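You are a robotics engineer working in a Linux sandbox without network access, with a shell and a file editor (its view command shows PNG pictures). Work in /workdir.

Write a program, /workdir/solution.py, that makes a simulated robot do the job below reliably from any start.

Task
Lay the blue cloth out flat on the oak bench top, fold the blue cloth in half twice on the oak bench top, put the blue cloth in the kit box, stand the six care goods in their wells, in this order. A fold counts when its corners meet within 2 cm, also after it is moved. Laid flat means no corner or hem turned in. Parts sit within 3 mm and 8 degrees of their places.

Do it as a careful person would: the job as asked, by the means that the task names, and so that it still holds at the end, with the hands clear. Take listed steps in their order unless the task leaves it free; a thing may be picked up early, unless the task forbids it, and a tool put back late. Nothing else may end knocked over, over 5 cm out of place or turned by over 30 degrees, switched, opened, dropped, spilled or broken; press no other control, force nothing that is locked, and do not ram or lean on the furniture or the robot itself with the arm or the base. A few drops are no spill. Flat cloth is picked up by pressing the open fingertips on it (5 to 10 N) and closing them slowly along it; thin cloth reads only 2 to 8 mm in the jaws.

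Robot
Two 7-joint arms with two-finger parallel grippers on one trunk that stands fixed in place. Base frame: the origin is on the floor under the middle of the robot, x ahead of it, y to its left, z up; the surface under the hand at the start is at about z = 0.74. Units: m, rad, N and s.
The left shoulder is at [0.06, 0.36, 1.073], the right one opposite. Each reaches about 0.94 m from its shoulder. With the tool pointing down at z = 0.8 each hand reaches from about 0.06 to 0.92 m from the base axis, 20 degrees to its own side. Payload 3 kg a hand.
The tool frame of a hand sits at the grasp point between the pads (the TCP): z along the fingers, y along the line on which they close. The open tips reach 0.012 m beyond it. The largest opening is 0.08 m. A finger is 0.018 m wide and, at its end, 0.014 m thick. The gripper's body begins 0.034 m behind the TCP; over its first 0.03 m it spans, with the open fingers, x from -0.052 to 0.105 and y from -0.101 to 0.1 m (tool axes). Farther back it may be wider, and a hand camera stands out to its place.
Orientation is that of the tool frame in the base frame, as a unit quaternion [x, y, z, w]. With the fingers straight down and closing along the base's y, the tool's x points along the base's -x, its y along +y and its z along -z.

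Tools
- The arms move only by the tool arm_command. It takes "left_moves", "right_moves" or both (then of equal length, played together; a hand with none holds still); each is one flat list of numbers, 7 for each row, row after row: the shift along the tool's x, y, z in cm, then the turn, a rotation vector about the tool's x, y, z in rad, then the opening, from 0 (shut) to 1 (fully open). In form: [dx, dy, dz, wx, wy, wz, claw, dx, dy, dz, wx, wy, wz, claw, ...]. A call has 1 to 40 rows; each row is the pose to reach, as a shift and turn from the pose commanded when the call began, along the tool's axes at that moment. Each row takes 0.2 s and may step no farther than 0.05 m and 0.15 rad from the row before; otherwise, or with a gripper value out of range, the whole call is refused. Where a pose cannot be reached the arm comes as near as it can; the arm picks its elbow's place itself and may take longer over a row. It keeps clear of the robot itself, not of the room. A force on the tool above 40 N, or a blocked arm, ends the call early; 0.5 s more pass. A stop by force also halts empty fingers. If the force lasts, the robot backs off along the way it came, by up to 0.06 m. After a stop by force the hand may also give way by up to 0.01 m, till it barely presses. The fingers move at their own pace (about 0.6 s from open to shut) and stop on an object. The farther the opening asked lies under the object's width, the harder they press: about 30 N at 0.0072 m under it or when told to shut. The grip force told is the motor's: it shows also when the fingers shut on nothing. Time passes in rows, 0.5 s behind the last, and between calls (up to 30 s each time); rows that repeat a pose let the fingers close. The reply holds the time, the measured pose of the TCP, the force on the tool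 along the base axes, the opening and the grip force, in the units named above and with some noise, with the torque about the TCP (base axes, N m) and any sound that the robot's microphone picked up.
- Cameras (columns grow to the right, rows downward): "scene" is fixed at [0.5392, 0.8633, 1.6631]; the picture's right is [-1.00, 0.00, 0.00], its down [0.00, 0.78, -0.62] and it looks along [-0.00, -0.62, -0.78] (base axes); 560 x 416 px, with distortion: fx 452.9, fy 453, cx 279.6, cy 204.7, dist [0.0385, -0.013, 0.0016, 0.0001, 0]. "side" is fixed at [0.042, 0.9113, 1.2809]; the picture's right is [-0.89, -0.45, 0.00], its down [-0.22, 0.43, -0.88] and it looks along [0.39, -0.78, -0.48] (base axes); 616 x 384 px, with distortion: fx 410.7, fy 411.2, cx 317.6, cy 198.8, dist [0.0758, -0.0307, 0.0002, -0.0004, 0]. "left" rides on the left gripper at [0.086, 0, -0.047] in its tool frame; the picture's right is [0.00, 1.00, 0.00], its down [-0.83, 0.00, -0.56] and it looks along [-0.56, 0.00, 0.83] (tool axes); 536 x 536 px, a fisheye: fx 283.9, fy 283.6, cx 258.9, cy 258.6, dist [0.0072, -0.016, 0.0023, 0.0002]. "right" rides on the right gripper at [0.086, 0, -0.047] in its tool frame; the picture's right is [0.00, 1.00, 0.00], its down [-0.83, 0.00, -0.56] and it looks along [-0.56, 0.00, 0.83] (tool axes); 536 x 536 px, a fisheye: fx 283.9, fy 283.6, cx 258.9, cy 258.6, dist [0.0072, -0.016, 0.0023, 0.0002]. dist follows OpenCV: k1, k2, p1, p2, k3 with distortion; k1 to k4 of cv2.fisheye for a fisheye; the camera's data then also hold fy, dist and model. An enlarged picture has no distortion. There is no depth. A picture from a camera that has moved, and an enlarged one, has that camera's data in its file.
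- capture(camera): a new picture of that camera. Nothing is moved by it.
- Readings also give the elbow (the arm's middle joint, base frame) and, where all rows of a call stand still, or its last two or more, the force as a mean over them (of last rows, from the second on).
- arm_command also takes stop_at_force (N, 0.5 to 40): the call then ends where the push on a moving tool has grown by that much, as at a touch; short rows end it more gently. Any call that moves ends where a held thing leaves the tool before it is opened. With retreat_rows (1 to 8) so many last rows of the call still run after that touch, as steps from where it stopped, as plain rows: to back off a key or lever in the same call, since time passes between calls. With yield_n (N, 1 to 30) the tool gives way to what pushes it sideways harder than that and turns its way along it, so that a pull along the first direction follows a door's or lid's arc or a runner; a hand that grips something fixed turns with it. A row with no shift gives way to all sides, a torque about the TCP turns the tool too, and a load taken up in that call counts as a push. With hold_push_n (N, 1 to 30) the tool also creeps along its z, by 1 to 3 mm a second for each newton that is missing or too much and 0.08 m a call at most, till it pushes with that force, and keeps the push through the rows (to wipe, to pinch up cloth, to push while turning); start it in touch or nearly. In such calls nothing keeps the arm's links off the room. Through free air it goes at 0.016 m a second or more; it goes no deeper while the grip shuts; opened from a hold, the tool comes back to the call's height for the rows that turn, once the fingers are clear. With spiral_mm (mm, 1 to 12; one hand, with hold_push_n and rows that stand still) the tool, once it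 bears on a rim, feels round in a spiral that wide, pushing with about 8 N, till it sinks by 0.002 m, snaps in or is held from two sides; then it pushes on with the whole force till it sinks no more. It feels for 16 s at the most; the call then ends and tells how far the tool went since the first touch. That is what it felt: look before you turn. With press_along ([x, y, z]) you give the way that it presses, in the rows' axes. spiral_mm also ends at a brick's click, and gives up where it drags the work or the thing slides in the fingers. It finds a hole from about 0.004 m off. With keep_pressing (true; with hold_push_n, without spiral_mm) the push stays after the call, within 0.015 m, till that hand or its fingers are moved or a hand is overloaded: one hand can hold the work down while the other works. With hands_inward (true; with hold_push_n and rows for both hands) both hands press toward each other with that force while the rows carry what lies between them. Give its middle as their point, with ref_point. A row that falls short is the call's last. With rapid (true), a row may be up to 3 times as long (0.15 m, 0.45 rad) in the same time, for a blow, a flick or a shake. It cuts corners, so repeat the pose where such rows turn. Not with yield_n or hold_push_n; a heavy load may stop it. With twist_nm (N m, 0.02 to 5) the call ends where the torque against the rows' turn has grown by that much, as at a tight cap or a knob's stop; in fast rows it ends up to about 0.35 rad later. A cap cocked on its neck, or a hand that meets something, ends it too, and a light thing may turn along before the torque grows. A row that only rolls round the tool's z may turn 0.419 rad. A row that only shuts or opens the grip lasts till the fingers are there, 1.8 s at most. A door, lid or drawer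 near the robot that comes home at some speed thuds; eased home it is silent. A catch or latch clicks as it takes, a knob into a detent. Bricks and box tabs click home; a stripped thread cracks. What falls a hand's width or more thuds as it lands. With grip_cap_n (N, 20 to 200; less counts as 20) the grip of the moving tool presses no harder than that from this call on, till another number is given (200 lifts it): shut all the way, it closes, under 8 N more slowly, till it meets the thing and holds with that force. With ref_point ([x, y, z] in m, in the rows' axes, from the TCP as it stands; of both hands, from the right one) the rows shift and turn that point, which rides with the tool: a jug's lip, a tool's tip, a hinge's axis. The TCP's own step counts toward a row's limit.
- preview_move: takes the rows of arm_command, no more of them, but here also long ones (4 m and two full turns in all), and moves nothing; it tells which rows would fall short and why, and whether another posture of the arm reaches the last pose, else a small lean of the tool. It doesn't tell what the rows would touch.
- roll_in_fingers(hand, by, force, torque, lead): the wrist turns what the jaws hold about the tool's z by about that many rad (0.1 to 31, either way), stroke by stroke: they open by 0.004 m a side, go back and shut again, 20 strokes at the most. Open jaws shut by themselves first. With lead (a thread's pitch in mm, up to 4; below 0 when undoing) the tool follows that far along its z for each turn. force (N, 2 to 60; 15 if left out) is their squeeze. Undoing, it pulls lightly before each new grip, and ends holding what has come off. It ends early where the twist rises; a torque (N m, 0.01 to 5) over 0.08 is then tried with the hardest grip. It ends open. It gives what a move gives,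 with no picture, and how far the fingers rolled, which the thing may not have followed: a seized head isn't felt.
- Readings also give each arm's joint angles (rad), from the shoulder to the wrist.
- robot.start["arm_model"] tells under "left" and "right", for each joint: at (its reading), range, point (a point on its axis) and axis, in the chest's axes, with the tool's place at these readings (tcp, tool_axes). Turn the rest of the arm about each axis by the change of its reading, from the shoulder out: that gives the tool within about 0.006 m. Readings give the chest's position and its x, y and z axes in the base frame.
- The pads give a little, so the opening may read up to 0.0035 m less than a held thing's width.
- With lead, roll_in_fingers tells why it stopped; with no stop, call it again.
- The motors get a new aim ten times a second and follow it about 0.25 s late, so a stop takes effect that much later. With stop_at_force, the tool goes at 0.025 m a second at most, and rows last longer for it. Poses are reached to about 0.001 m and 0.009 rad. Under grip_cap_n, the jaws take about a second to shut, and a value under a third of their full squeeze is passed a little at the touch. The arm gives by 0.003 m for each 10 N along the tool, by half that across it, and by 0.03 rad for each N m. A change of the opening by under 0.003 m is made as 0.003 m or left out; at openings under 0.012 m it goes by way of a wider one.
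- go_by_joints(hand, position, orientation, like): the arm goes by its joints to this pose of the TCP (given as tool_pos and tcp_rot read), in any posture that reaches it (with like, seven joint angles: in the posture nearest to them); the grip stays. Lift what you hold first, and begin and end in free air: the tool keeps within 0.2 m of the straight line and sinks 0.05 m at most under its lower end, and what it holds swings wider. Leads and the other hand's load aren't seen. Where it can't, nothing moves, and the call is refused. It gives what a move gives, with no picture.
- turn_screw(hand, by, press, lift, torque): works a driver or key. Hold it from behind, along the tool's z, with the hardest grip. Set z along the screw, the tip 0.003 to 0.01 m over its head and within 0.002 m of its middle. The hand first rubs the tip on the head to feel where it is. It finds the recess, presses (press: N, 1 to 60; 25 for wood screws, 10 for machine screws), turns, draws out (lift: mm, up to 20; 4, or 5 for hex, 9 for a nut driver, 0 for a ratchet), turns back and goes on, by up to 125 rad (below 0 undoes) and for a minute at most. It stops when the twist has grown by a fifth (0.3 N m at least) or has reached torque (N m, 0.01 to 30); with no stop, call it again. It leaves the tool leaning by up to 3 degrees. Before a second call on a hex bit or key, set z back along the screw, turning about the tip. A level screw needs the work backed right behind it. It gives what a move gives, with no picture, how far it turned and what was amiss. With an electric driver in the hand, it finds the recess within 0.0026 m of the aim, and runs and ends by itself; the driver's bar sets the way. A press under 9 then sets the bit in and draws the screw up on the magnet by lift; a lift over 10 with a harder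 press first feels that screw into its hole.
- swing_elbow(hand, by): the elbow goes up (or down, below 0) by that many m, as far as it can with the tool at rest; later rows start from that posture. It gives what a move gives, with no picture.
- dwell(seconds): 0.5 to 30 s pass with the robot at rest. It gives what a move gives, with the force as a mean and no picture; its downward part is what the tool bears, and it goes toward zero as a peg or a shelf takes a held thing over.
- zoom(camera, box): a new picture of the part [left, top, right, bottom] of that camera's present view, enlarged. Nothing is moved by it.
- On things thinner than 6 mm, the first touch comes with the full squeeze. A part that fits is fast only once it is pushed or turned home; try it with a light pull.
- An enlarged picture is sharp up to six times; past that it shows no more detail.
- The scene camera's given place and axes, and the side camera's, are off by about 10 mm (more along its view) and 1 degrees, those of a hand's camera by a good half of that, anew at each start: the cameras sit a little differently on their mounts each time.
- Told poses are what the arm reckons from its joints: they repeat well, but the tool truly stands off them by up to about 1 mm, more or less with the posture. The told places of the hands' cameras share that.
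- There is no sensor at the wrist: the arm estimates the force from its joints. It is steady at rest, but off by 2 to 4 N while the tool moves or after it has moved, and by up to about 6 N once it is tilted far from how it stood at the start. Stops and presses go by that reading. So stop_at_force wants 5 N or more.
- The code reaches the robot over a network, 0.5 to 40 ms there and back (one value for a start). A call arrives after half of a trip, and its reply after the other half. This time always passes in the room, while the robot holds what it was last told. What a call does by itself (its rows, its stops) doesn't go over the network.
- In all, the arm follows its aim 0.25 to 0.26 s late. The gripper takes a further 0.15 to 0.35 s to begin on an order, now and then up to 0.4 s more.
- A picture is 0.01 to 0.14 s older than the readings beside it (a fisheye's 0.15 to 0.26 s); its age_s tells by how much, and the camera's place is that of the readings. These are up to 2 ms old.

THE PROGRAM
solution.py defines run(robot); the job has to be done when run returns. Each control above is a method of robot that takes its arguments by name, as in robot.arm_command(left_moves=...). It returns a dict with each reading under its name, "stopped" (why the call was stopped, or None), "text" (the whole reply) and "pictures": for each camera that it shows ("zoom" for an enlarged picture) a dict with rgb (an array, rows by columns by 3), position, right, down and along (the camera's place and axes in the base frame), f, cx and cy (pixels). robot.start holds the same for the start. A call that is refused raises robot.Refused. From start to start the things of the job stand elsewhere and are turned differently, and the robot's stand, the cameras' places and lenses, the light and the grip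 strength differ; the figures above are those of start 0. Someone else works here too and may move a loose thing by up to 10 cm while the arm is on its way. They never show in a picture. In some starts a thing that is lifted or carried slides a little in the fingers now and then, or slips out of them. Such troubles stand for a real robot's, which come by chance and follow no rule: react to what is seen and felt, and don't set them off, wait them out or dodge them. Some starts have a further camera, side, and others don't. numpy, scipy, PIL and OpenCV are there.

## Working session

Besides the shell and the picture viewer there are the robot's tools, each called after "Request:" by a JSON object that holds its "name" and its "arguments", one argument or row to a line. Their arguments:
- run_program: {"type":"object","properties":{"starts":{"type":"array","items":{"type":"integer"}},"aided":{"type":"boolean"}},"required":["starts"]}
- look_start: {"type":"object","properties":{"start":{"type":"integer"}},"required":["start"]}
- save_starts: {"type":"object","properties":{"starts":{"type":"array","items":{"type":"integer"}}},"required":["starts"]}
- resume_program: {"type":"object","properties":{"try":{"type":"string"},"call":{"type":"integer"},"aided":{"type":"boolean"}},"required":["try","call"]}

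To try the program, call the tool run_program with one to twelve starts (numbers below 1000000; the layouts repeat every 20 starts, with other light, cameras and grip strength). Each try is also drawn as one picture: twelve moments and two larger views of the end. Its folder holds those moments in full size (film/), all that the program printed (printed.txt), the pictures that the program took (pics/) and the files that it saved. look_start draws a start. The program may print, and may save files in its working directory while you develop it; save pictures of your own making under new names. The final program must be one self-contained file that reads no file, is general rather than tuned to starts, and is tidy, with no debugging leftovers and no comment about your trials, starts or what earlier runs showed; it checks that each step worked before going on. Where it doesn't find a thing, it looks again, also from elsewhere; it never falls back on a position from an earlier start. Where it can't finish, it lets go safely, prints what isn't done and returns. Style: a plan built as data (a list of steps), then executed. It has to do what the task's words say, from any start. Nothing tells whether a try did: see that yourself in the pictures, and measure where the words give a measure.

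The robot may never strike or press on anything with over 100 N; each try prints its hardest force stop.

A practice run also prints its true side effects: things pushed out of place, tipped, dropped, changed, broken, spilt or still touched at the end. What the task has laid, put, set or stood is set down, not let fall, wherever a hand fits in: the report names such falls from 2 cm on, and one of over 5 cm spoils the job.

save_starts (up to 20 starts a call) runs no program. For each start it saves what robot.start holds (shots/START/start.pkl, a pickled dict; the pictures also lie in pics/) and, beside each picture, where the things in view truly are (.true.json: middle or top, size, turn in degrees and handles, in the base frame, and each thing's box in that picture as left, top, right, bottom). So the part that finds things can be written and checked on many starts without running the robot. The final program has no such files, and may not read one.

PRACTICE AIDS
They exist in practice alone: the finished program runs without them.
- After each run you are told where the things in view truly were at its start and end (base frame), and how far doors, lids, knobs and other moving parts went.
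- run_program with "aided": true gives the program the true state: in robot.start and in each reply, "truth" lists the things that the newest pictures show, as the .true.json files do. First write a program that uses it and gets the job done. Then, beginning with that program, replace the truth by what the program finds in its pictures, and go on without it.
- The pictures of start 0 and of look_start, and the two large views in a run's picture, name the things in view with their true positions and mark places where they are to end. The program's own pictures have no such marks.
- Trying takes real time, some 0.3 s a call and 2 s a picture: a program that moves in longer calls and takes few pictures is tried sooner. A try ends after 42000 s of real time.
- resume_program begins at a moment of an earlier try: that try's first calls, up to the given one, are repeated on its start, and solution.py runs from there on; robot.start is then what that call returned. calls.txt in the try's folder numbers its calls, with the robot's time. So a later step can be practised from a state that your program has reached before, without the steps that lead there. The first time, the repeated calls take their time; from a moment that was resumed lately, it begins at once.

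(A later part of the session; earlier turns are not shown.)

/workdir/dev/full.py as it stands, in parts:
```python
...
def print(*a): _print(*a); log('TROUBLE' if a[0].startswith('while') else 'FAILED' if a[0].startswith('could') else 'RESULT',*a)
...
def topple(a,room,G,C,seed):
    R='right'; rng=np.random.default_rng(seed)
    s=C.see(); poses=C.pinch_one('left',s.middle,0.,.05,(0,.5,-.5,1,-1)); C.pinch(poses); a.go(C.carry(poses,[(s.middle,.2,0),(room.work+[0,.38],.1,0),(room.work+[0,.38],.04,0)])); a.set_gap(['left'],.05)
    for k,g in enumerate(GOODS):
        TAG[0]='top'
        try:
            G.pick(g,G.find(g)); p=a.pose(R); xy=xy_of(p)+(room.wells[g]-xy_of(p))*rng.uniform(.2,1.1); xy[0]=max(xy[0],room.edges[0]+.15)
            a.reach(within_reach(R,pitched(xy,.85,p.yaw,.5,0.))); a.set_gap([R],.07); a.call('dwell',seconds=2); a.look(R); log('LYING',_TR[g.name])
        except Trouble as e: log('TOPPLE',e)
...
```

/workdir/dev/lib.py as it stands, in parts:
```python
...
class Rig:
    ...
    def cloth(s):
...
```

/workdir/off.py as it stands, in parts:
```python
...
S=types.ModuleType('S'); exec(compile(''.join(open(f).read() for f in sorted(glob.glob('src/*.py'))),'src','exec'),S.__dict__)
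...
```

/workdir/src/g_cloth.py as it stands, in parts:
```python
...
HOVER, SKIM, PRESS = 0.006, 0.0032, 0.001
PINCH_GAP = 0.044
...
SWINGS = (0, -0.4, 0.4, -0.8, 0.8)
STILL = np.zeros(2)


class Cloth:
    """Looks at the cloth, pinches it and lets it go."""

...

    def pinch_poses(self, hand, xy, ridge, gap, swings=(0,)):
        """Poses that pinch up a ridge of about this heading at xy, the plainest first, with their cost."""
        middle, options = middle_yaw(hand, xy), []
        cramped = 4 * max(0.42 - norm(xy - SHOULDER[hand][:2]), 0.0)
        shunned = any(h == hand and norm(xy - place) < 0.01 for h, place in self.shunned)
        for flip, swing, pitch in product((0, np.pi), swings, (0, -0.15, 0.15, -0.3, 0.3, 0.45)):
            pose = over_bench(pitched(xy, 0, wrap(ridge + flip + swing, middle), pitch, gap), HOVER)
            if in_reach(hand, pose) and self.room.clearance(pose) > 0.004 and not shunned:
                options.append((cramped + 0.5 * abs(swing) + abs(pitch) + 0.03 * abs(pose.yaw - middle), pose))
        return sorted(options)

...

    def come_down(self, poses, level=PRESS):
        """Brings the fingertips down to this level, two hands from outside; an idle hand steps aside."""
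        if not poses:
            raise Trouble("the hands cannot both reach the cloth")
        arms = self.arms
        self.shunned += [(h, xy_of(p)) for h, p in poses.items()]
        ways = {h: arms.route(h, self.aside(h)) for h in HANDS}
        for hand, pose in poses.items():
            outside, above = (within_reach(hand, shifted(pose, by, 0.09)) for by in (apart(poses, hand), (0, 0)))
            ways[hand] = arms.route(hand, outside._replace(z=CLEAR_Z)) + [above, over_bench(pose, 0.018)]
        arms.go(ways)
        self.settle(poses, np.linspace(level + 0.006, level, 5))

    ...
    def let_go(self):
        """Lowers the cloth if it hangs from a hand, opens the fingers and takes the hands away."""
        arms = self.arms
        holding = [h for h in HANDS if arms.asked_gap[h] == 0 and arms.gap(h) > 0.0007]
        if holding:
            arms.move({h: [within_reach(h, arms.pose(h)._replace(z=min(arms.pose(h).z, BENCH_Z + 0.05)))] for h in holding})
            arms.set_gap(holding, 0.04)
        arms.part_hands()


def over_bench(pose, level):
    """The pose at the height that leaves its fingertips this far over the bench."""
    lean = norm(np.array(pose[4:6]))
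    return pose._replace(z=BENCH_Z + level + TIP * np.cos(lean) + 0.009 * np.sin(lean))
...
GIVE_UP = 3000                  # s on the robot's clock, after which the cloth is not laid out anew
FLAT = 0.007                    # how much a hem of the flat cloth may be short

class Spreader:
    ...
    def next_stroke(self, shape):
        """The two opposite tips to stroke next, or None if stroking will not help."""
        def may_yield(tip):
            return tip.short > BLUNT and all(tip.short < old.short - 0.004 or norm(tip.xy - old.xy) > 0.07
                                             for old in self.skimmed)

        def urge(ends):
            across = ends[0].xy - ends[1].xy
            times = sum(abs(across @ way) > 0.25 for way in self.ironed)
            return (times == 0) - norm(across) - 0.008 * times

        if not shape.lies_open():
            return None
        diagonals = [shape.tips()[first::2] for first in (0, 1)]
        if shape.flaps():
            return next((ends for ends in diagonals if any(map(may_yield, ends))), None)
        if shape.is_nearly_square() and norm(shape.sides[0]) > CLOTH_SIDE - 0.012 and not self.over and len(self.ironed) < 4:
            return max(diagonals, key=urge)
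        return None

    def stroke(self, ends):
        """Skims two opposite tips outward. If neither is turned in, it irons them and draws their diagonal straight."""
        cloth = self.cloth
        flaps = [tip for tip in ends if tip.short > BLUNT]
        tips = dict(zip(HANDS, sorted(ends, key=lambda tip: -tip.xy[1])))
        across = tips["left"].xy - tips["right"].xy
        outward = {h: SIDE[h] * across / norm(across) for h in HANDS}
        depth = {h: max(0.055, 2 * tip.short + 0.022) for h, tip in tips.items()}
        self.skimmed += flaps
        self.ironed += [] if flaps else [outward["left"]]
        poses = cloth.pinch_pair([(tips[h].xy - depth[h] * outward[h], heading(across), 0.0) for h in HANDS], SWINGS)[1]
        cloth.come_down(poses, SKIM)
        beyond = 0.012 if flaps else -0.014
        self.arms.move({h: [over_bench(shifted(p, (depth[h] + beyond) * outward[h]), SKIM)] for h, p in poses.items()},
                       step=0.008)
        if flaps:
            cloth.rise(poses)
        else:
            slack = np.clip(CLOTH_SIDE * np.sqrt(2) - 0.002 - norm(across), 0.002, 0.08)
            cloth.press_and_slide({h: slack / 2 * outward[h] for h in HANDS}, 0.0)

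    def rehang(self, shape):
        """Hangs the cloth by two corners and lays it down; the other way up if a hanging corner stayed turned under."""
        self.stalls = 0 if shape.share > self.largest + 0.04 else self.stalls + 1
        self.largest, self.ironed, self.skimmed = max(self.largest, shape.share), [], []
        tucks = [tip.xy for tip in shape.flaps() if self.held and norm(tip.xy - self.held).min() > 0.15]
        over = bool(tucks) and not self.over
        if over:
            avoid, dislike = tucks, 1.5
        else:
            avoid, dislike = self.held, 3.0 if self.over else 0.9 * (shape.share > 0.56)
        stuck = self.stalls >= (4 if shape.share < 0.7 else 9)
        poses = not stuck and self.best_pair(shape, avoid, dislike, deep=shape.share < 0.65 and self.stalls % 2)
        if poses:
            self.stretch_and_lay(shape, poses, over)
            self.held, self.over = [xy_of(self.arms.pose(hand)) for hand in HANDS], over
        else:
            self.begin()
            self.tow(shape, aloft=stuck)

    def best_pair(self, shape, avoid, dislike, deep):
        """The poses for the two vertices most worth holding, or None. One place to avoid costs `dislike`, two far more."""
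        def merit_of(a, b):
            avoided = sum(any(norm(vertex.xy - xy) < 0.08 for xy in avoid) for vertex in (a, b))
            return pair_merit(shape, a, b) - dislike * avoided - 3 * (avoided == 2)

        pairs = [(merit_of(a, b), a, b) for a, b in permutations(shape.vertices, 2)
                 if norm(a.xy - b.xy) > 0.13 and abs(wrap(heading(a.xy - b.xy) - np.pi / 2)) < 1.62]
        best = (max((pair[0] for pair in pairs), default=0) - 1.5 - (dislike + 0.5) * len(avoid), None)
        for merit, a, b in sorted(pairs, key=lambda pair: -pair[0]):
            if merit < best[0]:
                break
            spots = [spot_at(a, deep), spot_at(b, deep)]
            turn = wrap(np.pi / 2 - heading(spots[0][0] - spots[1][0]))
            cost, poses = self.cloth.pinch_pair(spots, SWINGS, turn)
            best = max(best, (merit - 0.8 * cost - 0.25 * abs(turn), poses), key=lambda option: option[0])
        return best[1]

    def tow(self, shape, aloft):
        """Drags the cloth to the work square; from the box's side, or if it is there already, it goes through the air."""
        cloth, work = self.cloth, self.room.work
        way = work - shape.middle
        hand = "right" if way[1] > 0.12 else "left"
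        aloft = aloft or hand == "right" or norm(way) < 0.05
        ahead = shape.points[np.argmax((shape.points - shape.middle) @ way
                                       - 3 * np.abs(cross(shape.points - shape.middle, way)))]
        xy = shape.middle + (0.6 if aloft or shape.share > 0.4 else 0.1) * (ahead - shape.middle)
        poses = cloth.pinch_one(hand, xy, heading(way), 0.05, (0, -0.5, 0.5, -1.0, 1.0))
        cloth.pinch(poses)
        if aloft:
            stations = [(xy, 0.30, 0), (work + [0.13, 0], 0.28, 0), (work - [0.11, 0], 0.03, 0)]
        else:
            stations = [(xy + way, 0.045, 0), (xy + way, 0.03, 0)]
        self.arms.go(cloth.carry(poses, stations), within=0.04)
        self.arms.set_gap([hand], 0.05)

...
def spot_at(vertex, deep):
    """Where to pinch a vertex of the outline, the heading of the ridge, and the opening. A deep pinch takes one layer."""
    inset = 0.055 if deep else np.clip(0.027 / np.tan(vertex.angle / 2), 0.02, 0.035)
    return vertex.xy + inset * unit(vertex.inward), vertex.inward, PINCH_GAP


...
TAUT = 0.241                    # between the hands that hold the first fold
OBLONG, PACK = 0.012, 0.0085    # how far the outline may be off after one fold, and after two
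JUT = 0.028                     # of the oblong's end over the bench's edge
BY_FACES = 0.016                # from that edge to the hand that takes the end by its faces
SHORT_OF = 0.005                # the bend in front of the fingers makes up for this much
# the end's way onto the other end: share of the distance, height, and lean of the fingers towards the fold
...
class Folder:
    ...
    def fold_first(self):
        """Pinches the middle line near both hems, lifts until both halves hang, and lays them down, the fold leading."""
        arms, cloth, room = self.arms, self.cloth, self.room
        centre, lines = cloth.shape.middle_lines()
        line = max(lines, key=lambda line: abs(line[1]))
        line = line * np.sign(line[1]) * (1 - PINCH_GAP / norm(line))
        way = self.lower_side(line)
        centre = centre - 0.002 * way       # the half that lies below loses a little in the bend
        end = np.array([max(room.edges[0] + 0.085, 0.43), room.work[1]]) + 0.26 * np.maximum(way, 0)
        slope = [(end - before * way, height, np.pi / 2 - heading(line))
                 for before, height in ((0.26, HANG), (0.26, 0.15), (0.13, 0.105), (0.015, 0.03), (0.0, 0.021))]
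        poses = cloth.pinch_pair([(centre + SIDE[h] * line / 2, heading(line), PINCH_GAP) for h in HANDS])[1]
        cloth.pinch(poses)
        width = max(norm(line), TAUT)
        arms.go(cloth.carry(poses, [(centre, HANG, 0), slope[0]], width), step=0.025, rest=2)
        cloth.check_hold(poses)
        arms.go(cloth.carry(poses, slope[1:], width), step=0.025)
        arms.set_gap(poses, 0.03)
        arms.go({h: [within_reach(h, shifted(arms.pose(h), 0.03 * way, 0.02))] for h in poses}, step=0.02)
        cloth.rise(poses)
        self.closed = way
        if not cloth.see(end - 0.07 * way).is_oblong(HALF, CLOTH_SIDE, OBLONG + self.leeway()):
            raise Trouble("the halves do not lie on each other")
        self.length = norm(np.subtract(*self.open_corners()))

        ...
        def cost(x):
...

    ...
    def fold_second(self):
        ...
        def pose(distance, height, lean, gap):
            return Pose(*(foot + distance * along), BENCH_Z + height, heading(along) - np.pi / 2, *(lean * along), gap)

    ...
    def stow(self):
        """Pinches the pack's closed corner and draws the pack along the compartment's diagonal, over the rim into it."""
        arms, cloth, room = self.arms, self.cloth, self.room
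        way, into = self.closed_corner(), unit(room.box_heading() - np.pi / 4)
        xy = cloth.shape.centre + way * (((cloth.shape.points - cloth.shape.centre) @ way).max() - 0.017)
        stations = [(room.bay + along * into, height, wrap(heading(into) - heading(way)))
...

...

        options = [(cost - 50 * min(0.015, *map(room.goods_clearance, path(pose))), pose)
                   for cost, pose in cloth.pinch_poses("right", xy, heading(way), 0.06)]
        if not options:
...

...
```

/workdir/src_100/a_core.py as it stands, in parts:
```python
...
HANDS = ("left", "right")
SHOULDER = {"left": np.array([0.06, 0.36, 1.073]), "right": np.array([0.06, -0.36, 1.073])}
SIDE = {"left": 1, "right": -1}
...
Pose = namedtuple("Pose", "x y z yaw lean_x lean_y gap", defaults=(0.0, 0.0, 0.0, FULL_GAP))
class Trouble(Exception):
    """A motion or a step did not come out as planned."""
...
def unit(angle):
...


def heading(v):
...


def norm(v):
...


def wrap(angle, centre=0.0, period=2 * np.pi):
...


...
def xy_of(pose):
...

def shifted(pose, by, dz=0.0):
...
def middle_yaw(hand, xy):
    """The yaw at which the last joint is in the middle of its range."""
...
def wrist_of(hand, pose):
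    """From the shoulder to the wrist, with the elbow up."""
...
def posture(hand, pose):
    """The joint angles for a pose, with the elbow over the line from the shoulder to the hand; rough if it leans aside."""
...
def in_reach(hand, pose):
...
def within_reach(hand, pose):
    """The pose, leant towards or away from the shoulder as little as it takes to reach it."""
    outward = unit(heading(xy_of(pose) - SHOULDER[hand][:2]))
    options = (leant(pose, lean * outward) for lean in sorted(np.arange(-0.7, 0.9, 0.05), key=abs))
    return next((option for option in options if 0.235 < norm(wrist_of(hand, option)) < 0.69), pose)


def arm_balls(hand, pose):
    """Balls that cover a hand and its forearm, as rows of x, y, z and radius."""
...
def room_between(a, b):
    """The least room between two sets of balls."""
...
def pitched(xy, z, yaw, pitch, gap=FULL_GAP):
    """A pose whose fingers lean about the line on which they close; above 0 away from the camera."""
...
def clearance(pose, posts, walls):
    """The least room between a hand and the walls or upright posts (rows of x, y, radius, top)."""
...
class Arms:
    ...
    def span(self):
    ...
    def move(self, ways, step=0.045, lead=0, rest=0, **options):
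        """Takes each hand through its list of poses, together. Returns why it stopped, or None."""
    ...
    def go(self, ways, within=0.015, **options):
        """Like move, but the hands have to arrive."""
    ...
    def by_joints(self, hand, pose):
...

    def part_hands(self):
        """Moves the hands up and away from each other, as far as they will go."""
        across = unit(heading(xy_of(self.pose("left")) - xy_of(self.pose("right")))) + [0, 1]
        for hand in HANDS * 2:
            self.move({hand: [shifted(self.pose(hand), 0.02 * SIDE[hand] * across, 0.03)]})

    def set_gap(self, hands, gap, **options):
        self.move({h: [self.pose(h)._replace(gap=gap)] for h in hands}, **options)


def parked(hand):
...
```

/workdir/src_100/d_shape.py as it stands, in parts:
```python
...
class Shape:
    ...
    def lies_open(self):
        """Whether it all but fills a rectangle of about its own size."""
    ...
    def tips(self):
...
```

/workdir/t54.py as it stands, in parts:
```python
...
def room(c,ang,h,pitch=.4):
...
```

View /workdir/v/s.png

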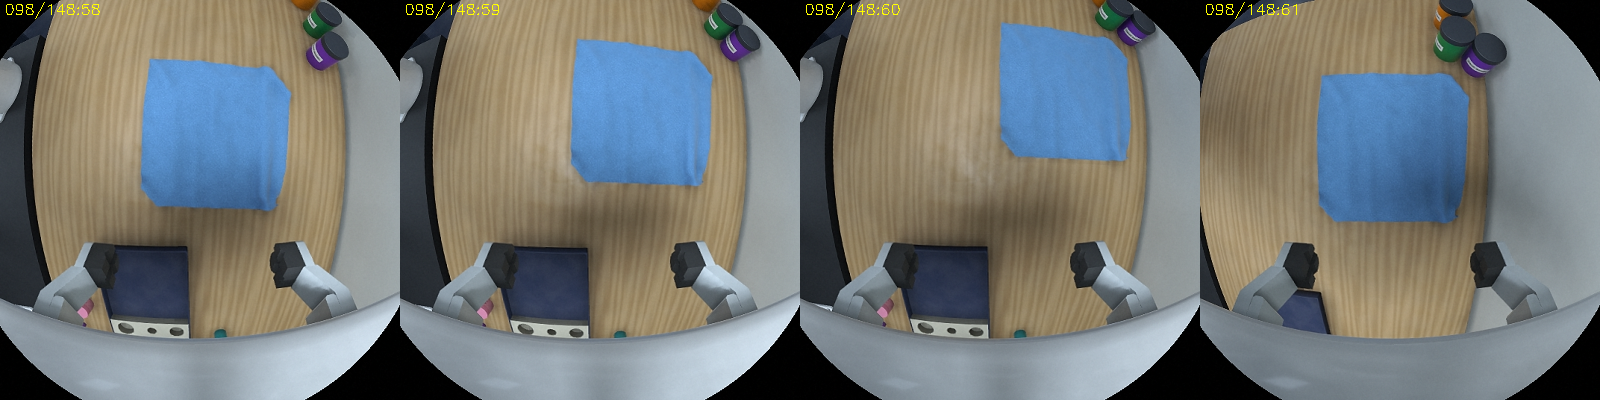

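```bash
cd /workdir; cat > /tmp/ed.py <<'E'
def sub(a,b):
    global s
    assert s.count(a)==1,(s.count(a),a); s=s.replace(a,b)
def cut(a,b,new=''):
    global s
    i=s.index(a); j=s.index(b,i); s=s[:i]+new+s[j:]
p='src/g_cloth.py'; s=open(p).read()
cut('    def pinch_poses(self','    def come_down','''    def pinch_poses(self, hand, spot, swings=(0,)):
        """Poses for a spot that are in reach and clear of everything, the plainest first, with their cost."""
        middle, options = middle_yaw(hand, spot.xy), []
        if any(h == hand and norm(spot.xy - place) < 0.01 for h, place in self.shunned):
            return []
        cramped = 4 * max(0.42 - norm(spot.xy - SHOULDER[hand][:2]), 0.0)
        for flip, swing, pitch in product((0, np.pi), swings, (0, -0.15, 0.15, -0.3, 0.3, 0.45)):
            pose = over_bench(pitched(spot.xy, 0, wrap(spot.ridge + flip + swing, middle), pitch, spot.gap), HOVER)
            if all(in_reach(hand, p) and self.room.clearance(p) > 0.004 for p in {pose, shifted(pose, spot.sweep)}):
                options.append((cramped + 0.5 * abs(swing) + abs(pitch) + 0.03 * abs(pose.yaw - middle), pose))
        return sorted(options)

    def pinch_one(self, hand, spot, swings):
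        options = self.pinch_poses(hand, spot, swings)
        if not options:
            raise Trouble(f"the {hand} hand cannot reach the cloth")
        return {hand: options[0][1]}

    def pinch_pair(self, spots, swings=(0,), turn=0.0):
        """The cost of poses for both hands that leave room between the arms, and the poses (None if there are none)."""
        options = [[(cost, pose, arm_balls(hand, pose)) for cost, pose in self.pinch_poses(hand, spot, swings)
                    if abs(pose.yaw + turn - middle_yaw(hand, self.room.work + [0, 0.12 * SIDE[hand]])) < 2.3]
                   for hand, spot in zip(HANDS, spots)]
        for left, right in sorted(product(*options), key=lambda pair: pair[0][0] + pair[1][0]):
            if room_between(left[2], right[2]) > 0.032:
                return left[0] + right[0], dict(left=left[1], right=right[1])
        return np.inf, None

''')
sub('''STILL = np.zeros(2)
''','''STILL = np.zeros(2)

# where a hand comes down: the heading of the ridge that it would pinch up, its opening, and how far it then slides
Spot = namedtuple("Spot", "xy ridge gap sweep", defaults=(PINCH_GAP, STILL))
''')
sub('''        poses = cloth.pinch_pair([(tips[h].xy - depth[h] * outward[h], heading(across), 0.0) for h in HANDS], SWINGS)[1]
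''','''        poses = cloth.pinch_pair([Spot(tips[h].xy - depth[h] * outward[h], heading(across), 0.0, (depth[h] + 0.025) * outward[h])
                                  for h in HANDS], SWINGS)[1]
''')
sub('''        if not shape.lies_open():
            return None
''','''        if not shape.lies_open() or norm(shape.middle - self.room.work) > 0.085:
            return None
''')
sub("heading(spots[0][0] - spots[1][0])","heading(spots[0].xy - spots[1].xy)")
sub("cloth.pinch_one(hand, xy, heading(way), 0.05, (0, -0.5, 0.5, -1.0, 1.0))","cloth.pinch_one(hand, Spot(xy, heading(way), 0.05), (0, -0.5, 0.5, -1.0, 1.0))")
sub('''    """Where to pinch a vertex of the outline, the heading of the ridge, and the opening. A deep pinch takes one layer."""''','''    """Where to pinch a vertex of the outline. A deep pinch takes one layer."""''')
sub("return vertex.xy + inset * unit(vertex.inward), vertex.inward, PINCH_GAP","return Spot(vertex.xy + inset * unit(vertex.inward), vertex.inward)")
sub("[(centre + SIDE[h] * line / 2, heading(line), PINCH_GAP) for h in HANDS]","[Spot(centre + SIDE[h] * line / 2, heading(line)) for h in HANDS]")
sub('cloth.pinch_poses("right", xy, heading(way), 0.06)','cloth.pinch_poses("right", Spot(xy, heading(way), 0.06))')
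sub('''        poses = not stuck and self.best_pair(''','''        juts = shape.points[:, 1].max() > self.room.edges[3] - 0.01
        poses = not stuck and not juts and self.best_pair(''')
sub("FLAT = 0.007 ","FLAT = 0.006 ")
sub("OBLONG, PACK = 0.012, 0.0085 ","OBLONG, PACK = 0.012, 0.0105 ")
sub('''            return Pose(*(foot + distance * along), BENCH''','''            xy = foot + distance * along + INWARD * (held - distance) / (held - landed) * across
            return Pose(*xy, BENCH''')
sub("SHORT_OF = 0.005 ","INWARD = 0.003\nSHORT_OF = 0.005 ")
sub('''        arms.part_hands()


def over_bench''','''        arms.part_hands()
        for hand in filter(arms.has_strayed, HANDS):
            arms.by_joints(hand, arms.pose(hand))


def over_bench''')
open(p,'w').write(s)

p='src/a_core.py'; s=open(p).read()
sub('''    return next((option for option in options if 0.235 < norm(wrist_of(hand, option)) < 0.69), pose)''',
'''    return next((option for option in options
                 if 0.235 < norm(wrist_of(hand, option)) < 0.69 and posture(hand, option)[5] > -0.5), pose)''')
cut('    def part_hands','    def set_gap','''    def part_hands(self):
        """Moves the hands up, away from each other and away from their shoulders, as far as they will go."""
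        across = unit(heading(xy_of(self.pose("left")) - xy_of(self.pose("right")))) + [0, 1]
        for hand in HANDS * 2:
            pose = self.pose(hand)
            out = xy_of(pose) - SHOULDER[hand][:2]
            away = 0.02 * SIDE[hand] * across * (self.span() < 0.5) + np.clip(0.4 - norm(out), 0, 0.06) * unit(heading(out))
            self.move({hand: [within_reach(hand, shifted(pose, away, 0.03 * (pose.z < 1.0)))]})

''')
open(p,'w').write(s)
E
python3 /tmp/ed.py; sed -i "s/C.pinch_one('left',s.middle,0.,.05,/C.pinch_one('left',Spot(s.middle,0.,.05),/" dev/full.py; ./build.sh res full; python3 - <<'E'
from off import *
for xy in((.312,.315),(.36,.3),(.43,.28),(.43,.2)):
    for z in(.755,.82,.9,1.05):
        for lean in((0,0),(.2,-.22)):
            p=S.within_reach('left',S.Pose(*xy,z,-.85,*lean)); print(xy,z,lean,np.array(p[4:6]),round(S.posture('left',p)[5],2),round(S.norm(S.wrist_of('left',p)),3))
E
```

```text
attr? room min
attr? goods get
unused start_id
unused thing
unused rebuild
(0.312, 0.315) 0.755 (0, 0) [-0.25  0.04] 0.24 0.241
(0.312, 0.315) 0.755 (0.2, -0.22) [-0.24 -0.14] 0.17 0.237
(0.312, 0.315) 0.82 (0, 0) [-0.3   0.05] 0.57 0.235
(0.312, 0.315) 0.82 (0.2, -0.22) [-0.34 -0.12] 0.58 0.241
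(0.312, 0.315) 0.9 (0, 0) [-0.3   0.05] 0.91 0.24
(0.312, 0.315) 0.9 (0.2, -0.22) [-0.34 -0.12] 0.91 0.245
(0.312, 0.315) 1.05 (0, 0) [ 0. -0.] 1.22 0.251
(0.312, 0.315) 1.05 (0.2, -0.22) [ 0.   -0.18] 1.19 0.245
(0.36, 0.3) 0.755 (0, 0) [ 0. -0.] -0.08 0.243
(0.36, 0.3) 0.755 (0.2, -0.22) [ 0.   -0.18] -0.15 0.24
(0.36, 0.3) 0.82 (0, 0) [-0.1   0.02] 0.33 0.242
(0.36, 0.3) 0.82 (0.2, -0.22) [-0.09 -0.16] 0.27 0.236
(0.36, 0.3) 0.9 (0, 0) [-0.1   0.02] 0.67 0.243
(0.36, 0.3) 0.9 (0.2, -0.22) [-0.09 -0.16] 0.61 0.236
(0.36, 0.3) 1.05 (0, 0) [ 0. -0.] 1.11 0.287
(0.36, 0.3) 1.05 (0.2, -0.22) [ 0.2  -0.22] 0.89 0.236
(0.43, 0.28) 0.755 (0, 0) [ 0. -0.] 0.06 0.31
(0.43, 0.28) 0.755 (0.2, -0.22) [ 0.2  -0.22] -0.35 0.28
(0.43, 0.28) 0.82 (0, 0) [ 0. -0.] 0.26 0.294
(0.43, 0.28) 0.82 (0.2, -0.22) [ 0.2  -0.22] -0.14 0.255
(0.43, 0.28) 0.9 (0, 0) [ 0. -0.] 0.53 0.293
(0.43, 0.28) 0.9 (0.2, -0.22) [ 0.2  -0.22] 0.18 0.245
(0.43, 0.28) 1.05 (0, 0) [ 0. -0.] 1.02 0.346
(0.43, 0.28) 1.05 (0.2, -0.22) [ 0.2  -0.22] 0.74 0.292
(0.43, 0.2) 0.755 (0, 0) [ 0. -0.] 0.11 0.333
(0.43, 0.2) 0.755 (0.2, -0.22) [ 0.2  -0.22] -0.35 0.298
(0.43, 0.2) 0.82 (0, 0) [ 0. -0.] 0.29 0.318
(0.43, 0.2) 0.82 (0.2, -0.22) [ 0.2  -0.22] -0.15 0.273
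(0.43, 0.2) 0.9 (0, 0) [ 0. -0.] 0.54 0.317
(0.43, 0.2) 0.9 (0.2, -0.22) [ 0.2  -0.22] 0.14 0.263
(0.43, 0.2) 1.05 (0, 0) [ 0. -0.] 1.01 0.366
(0.43, 0.2) 1.05 (0.2, -0.22) [ 0.2  -0.22] 0.68 0.305
```

```bash
cd /workdir; cat > /tmp/ed.py <<'E'
def sub(a,b):
    global s
    assert s.count(a)==1,(s.count(a),a); s=s.replace(a,b)
p='src/a_core.py'; s=open(p).read()
sub("posture(hand, option)[5] > -0.5)","posture(hand, option)[5] > -0.05)")
sub('"""The pose, leant towards or away from the shoulder as little as it takes to reach it."""','"""The pose, leant towards or away from the shoulder as little as it takes to reach it without a flip of the wrist."""')
open(p,'w').write(s)
p='src/g_cloth.py'; s=open(p).read()
sub('''                options.append((cramped + 0.5''','''                flipped = 2 * max(-posture(hand, pose)[5], 0.0)
                options.append((cramped + flipped + 0.5''')
open(p,'w').write(s)
E
python3 /tmp/ed.py; ./build.sh res full >/dev/null; for i in 1 2 3 4 5 6 7 8 9 10 11 12; do echo "limit=55"; done > queue.txt
```

```text
(no output)
```

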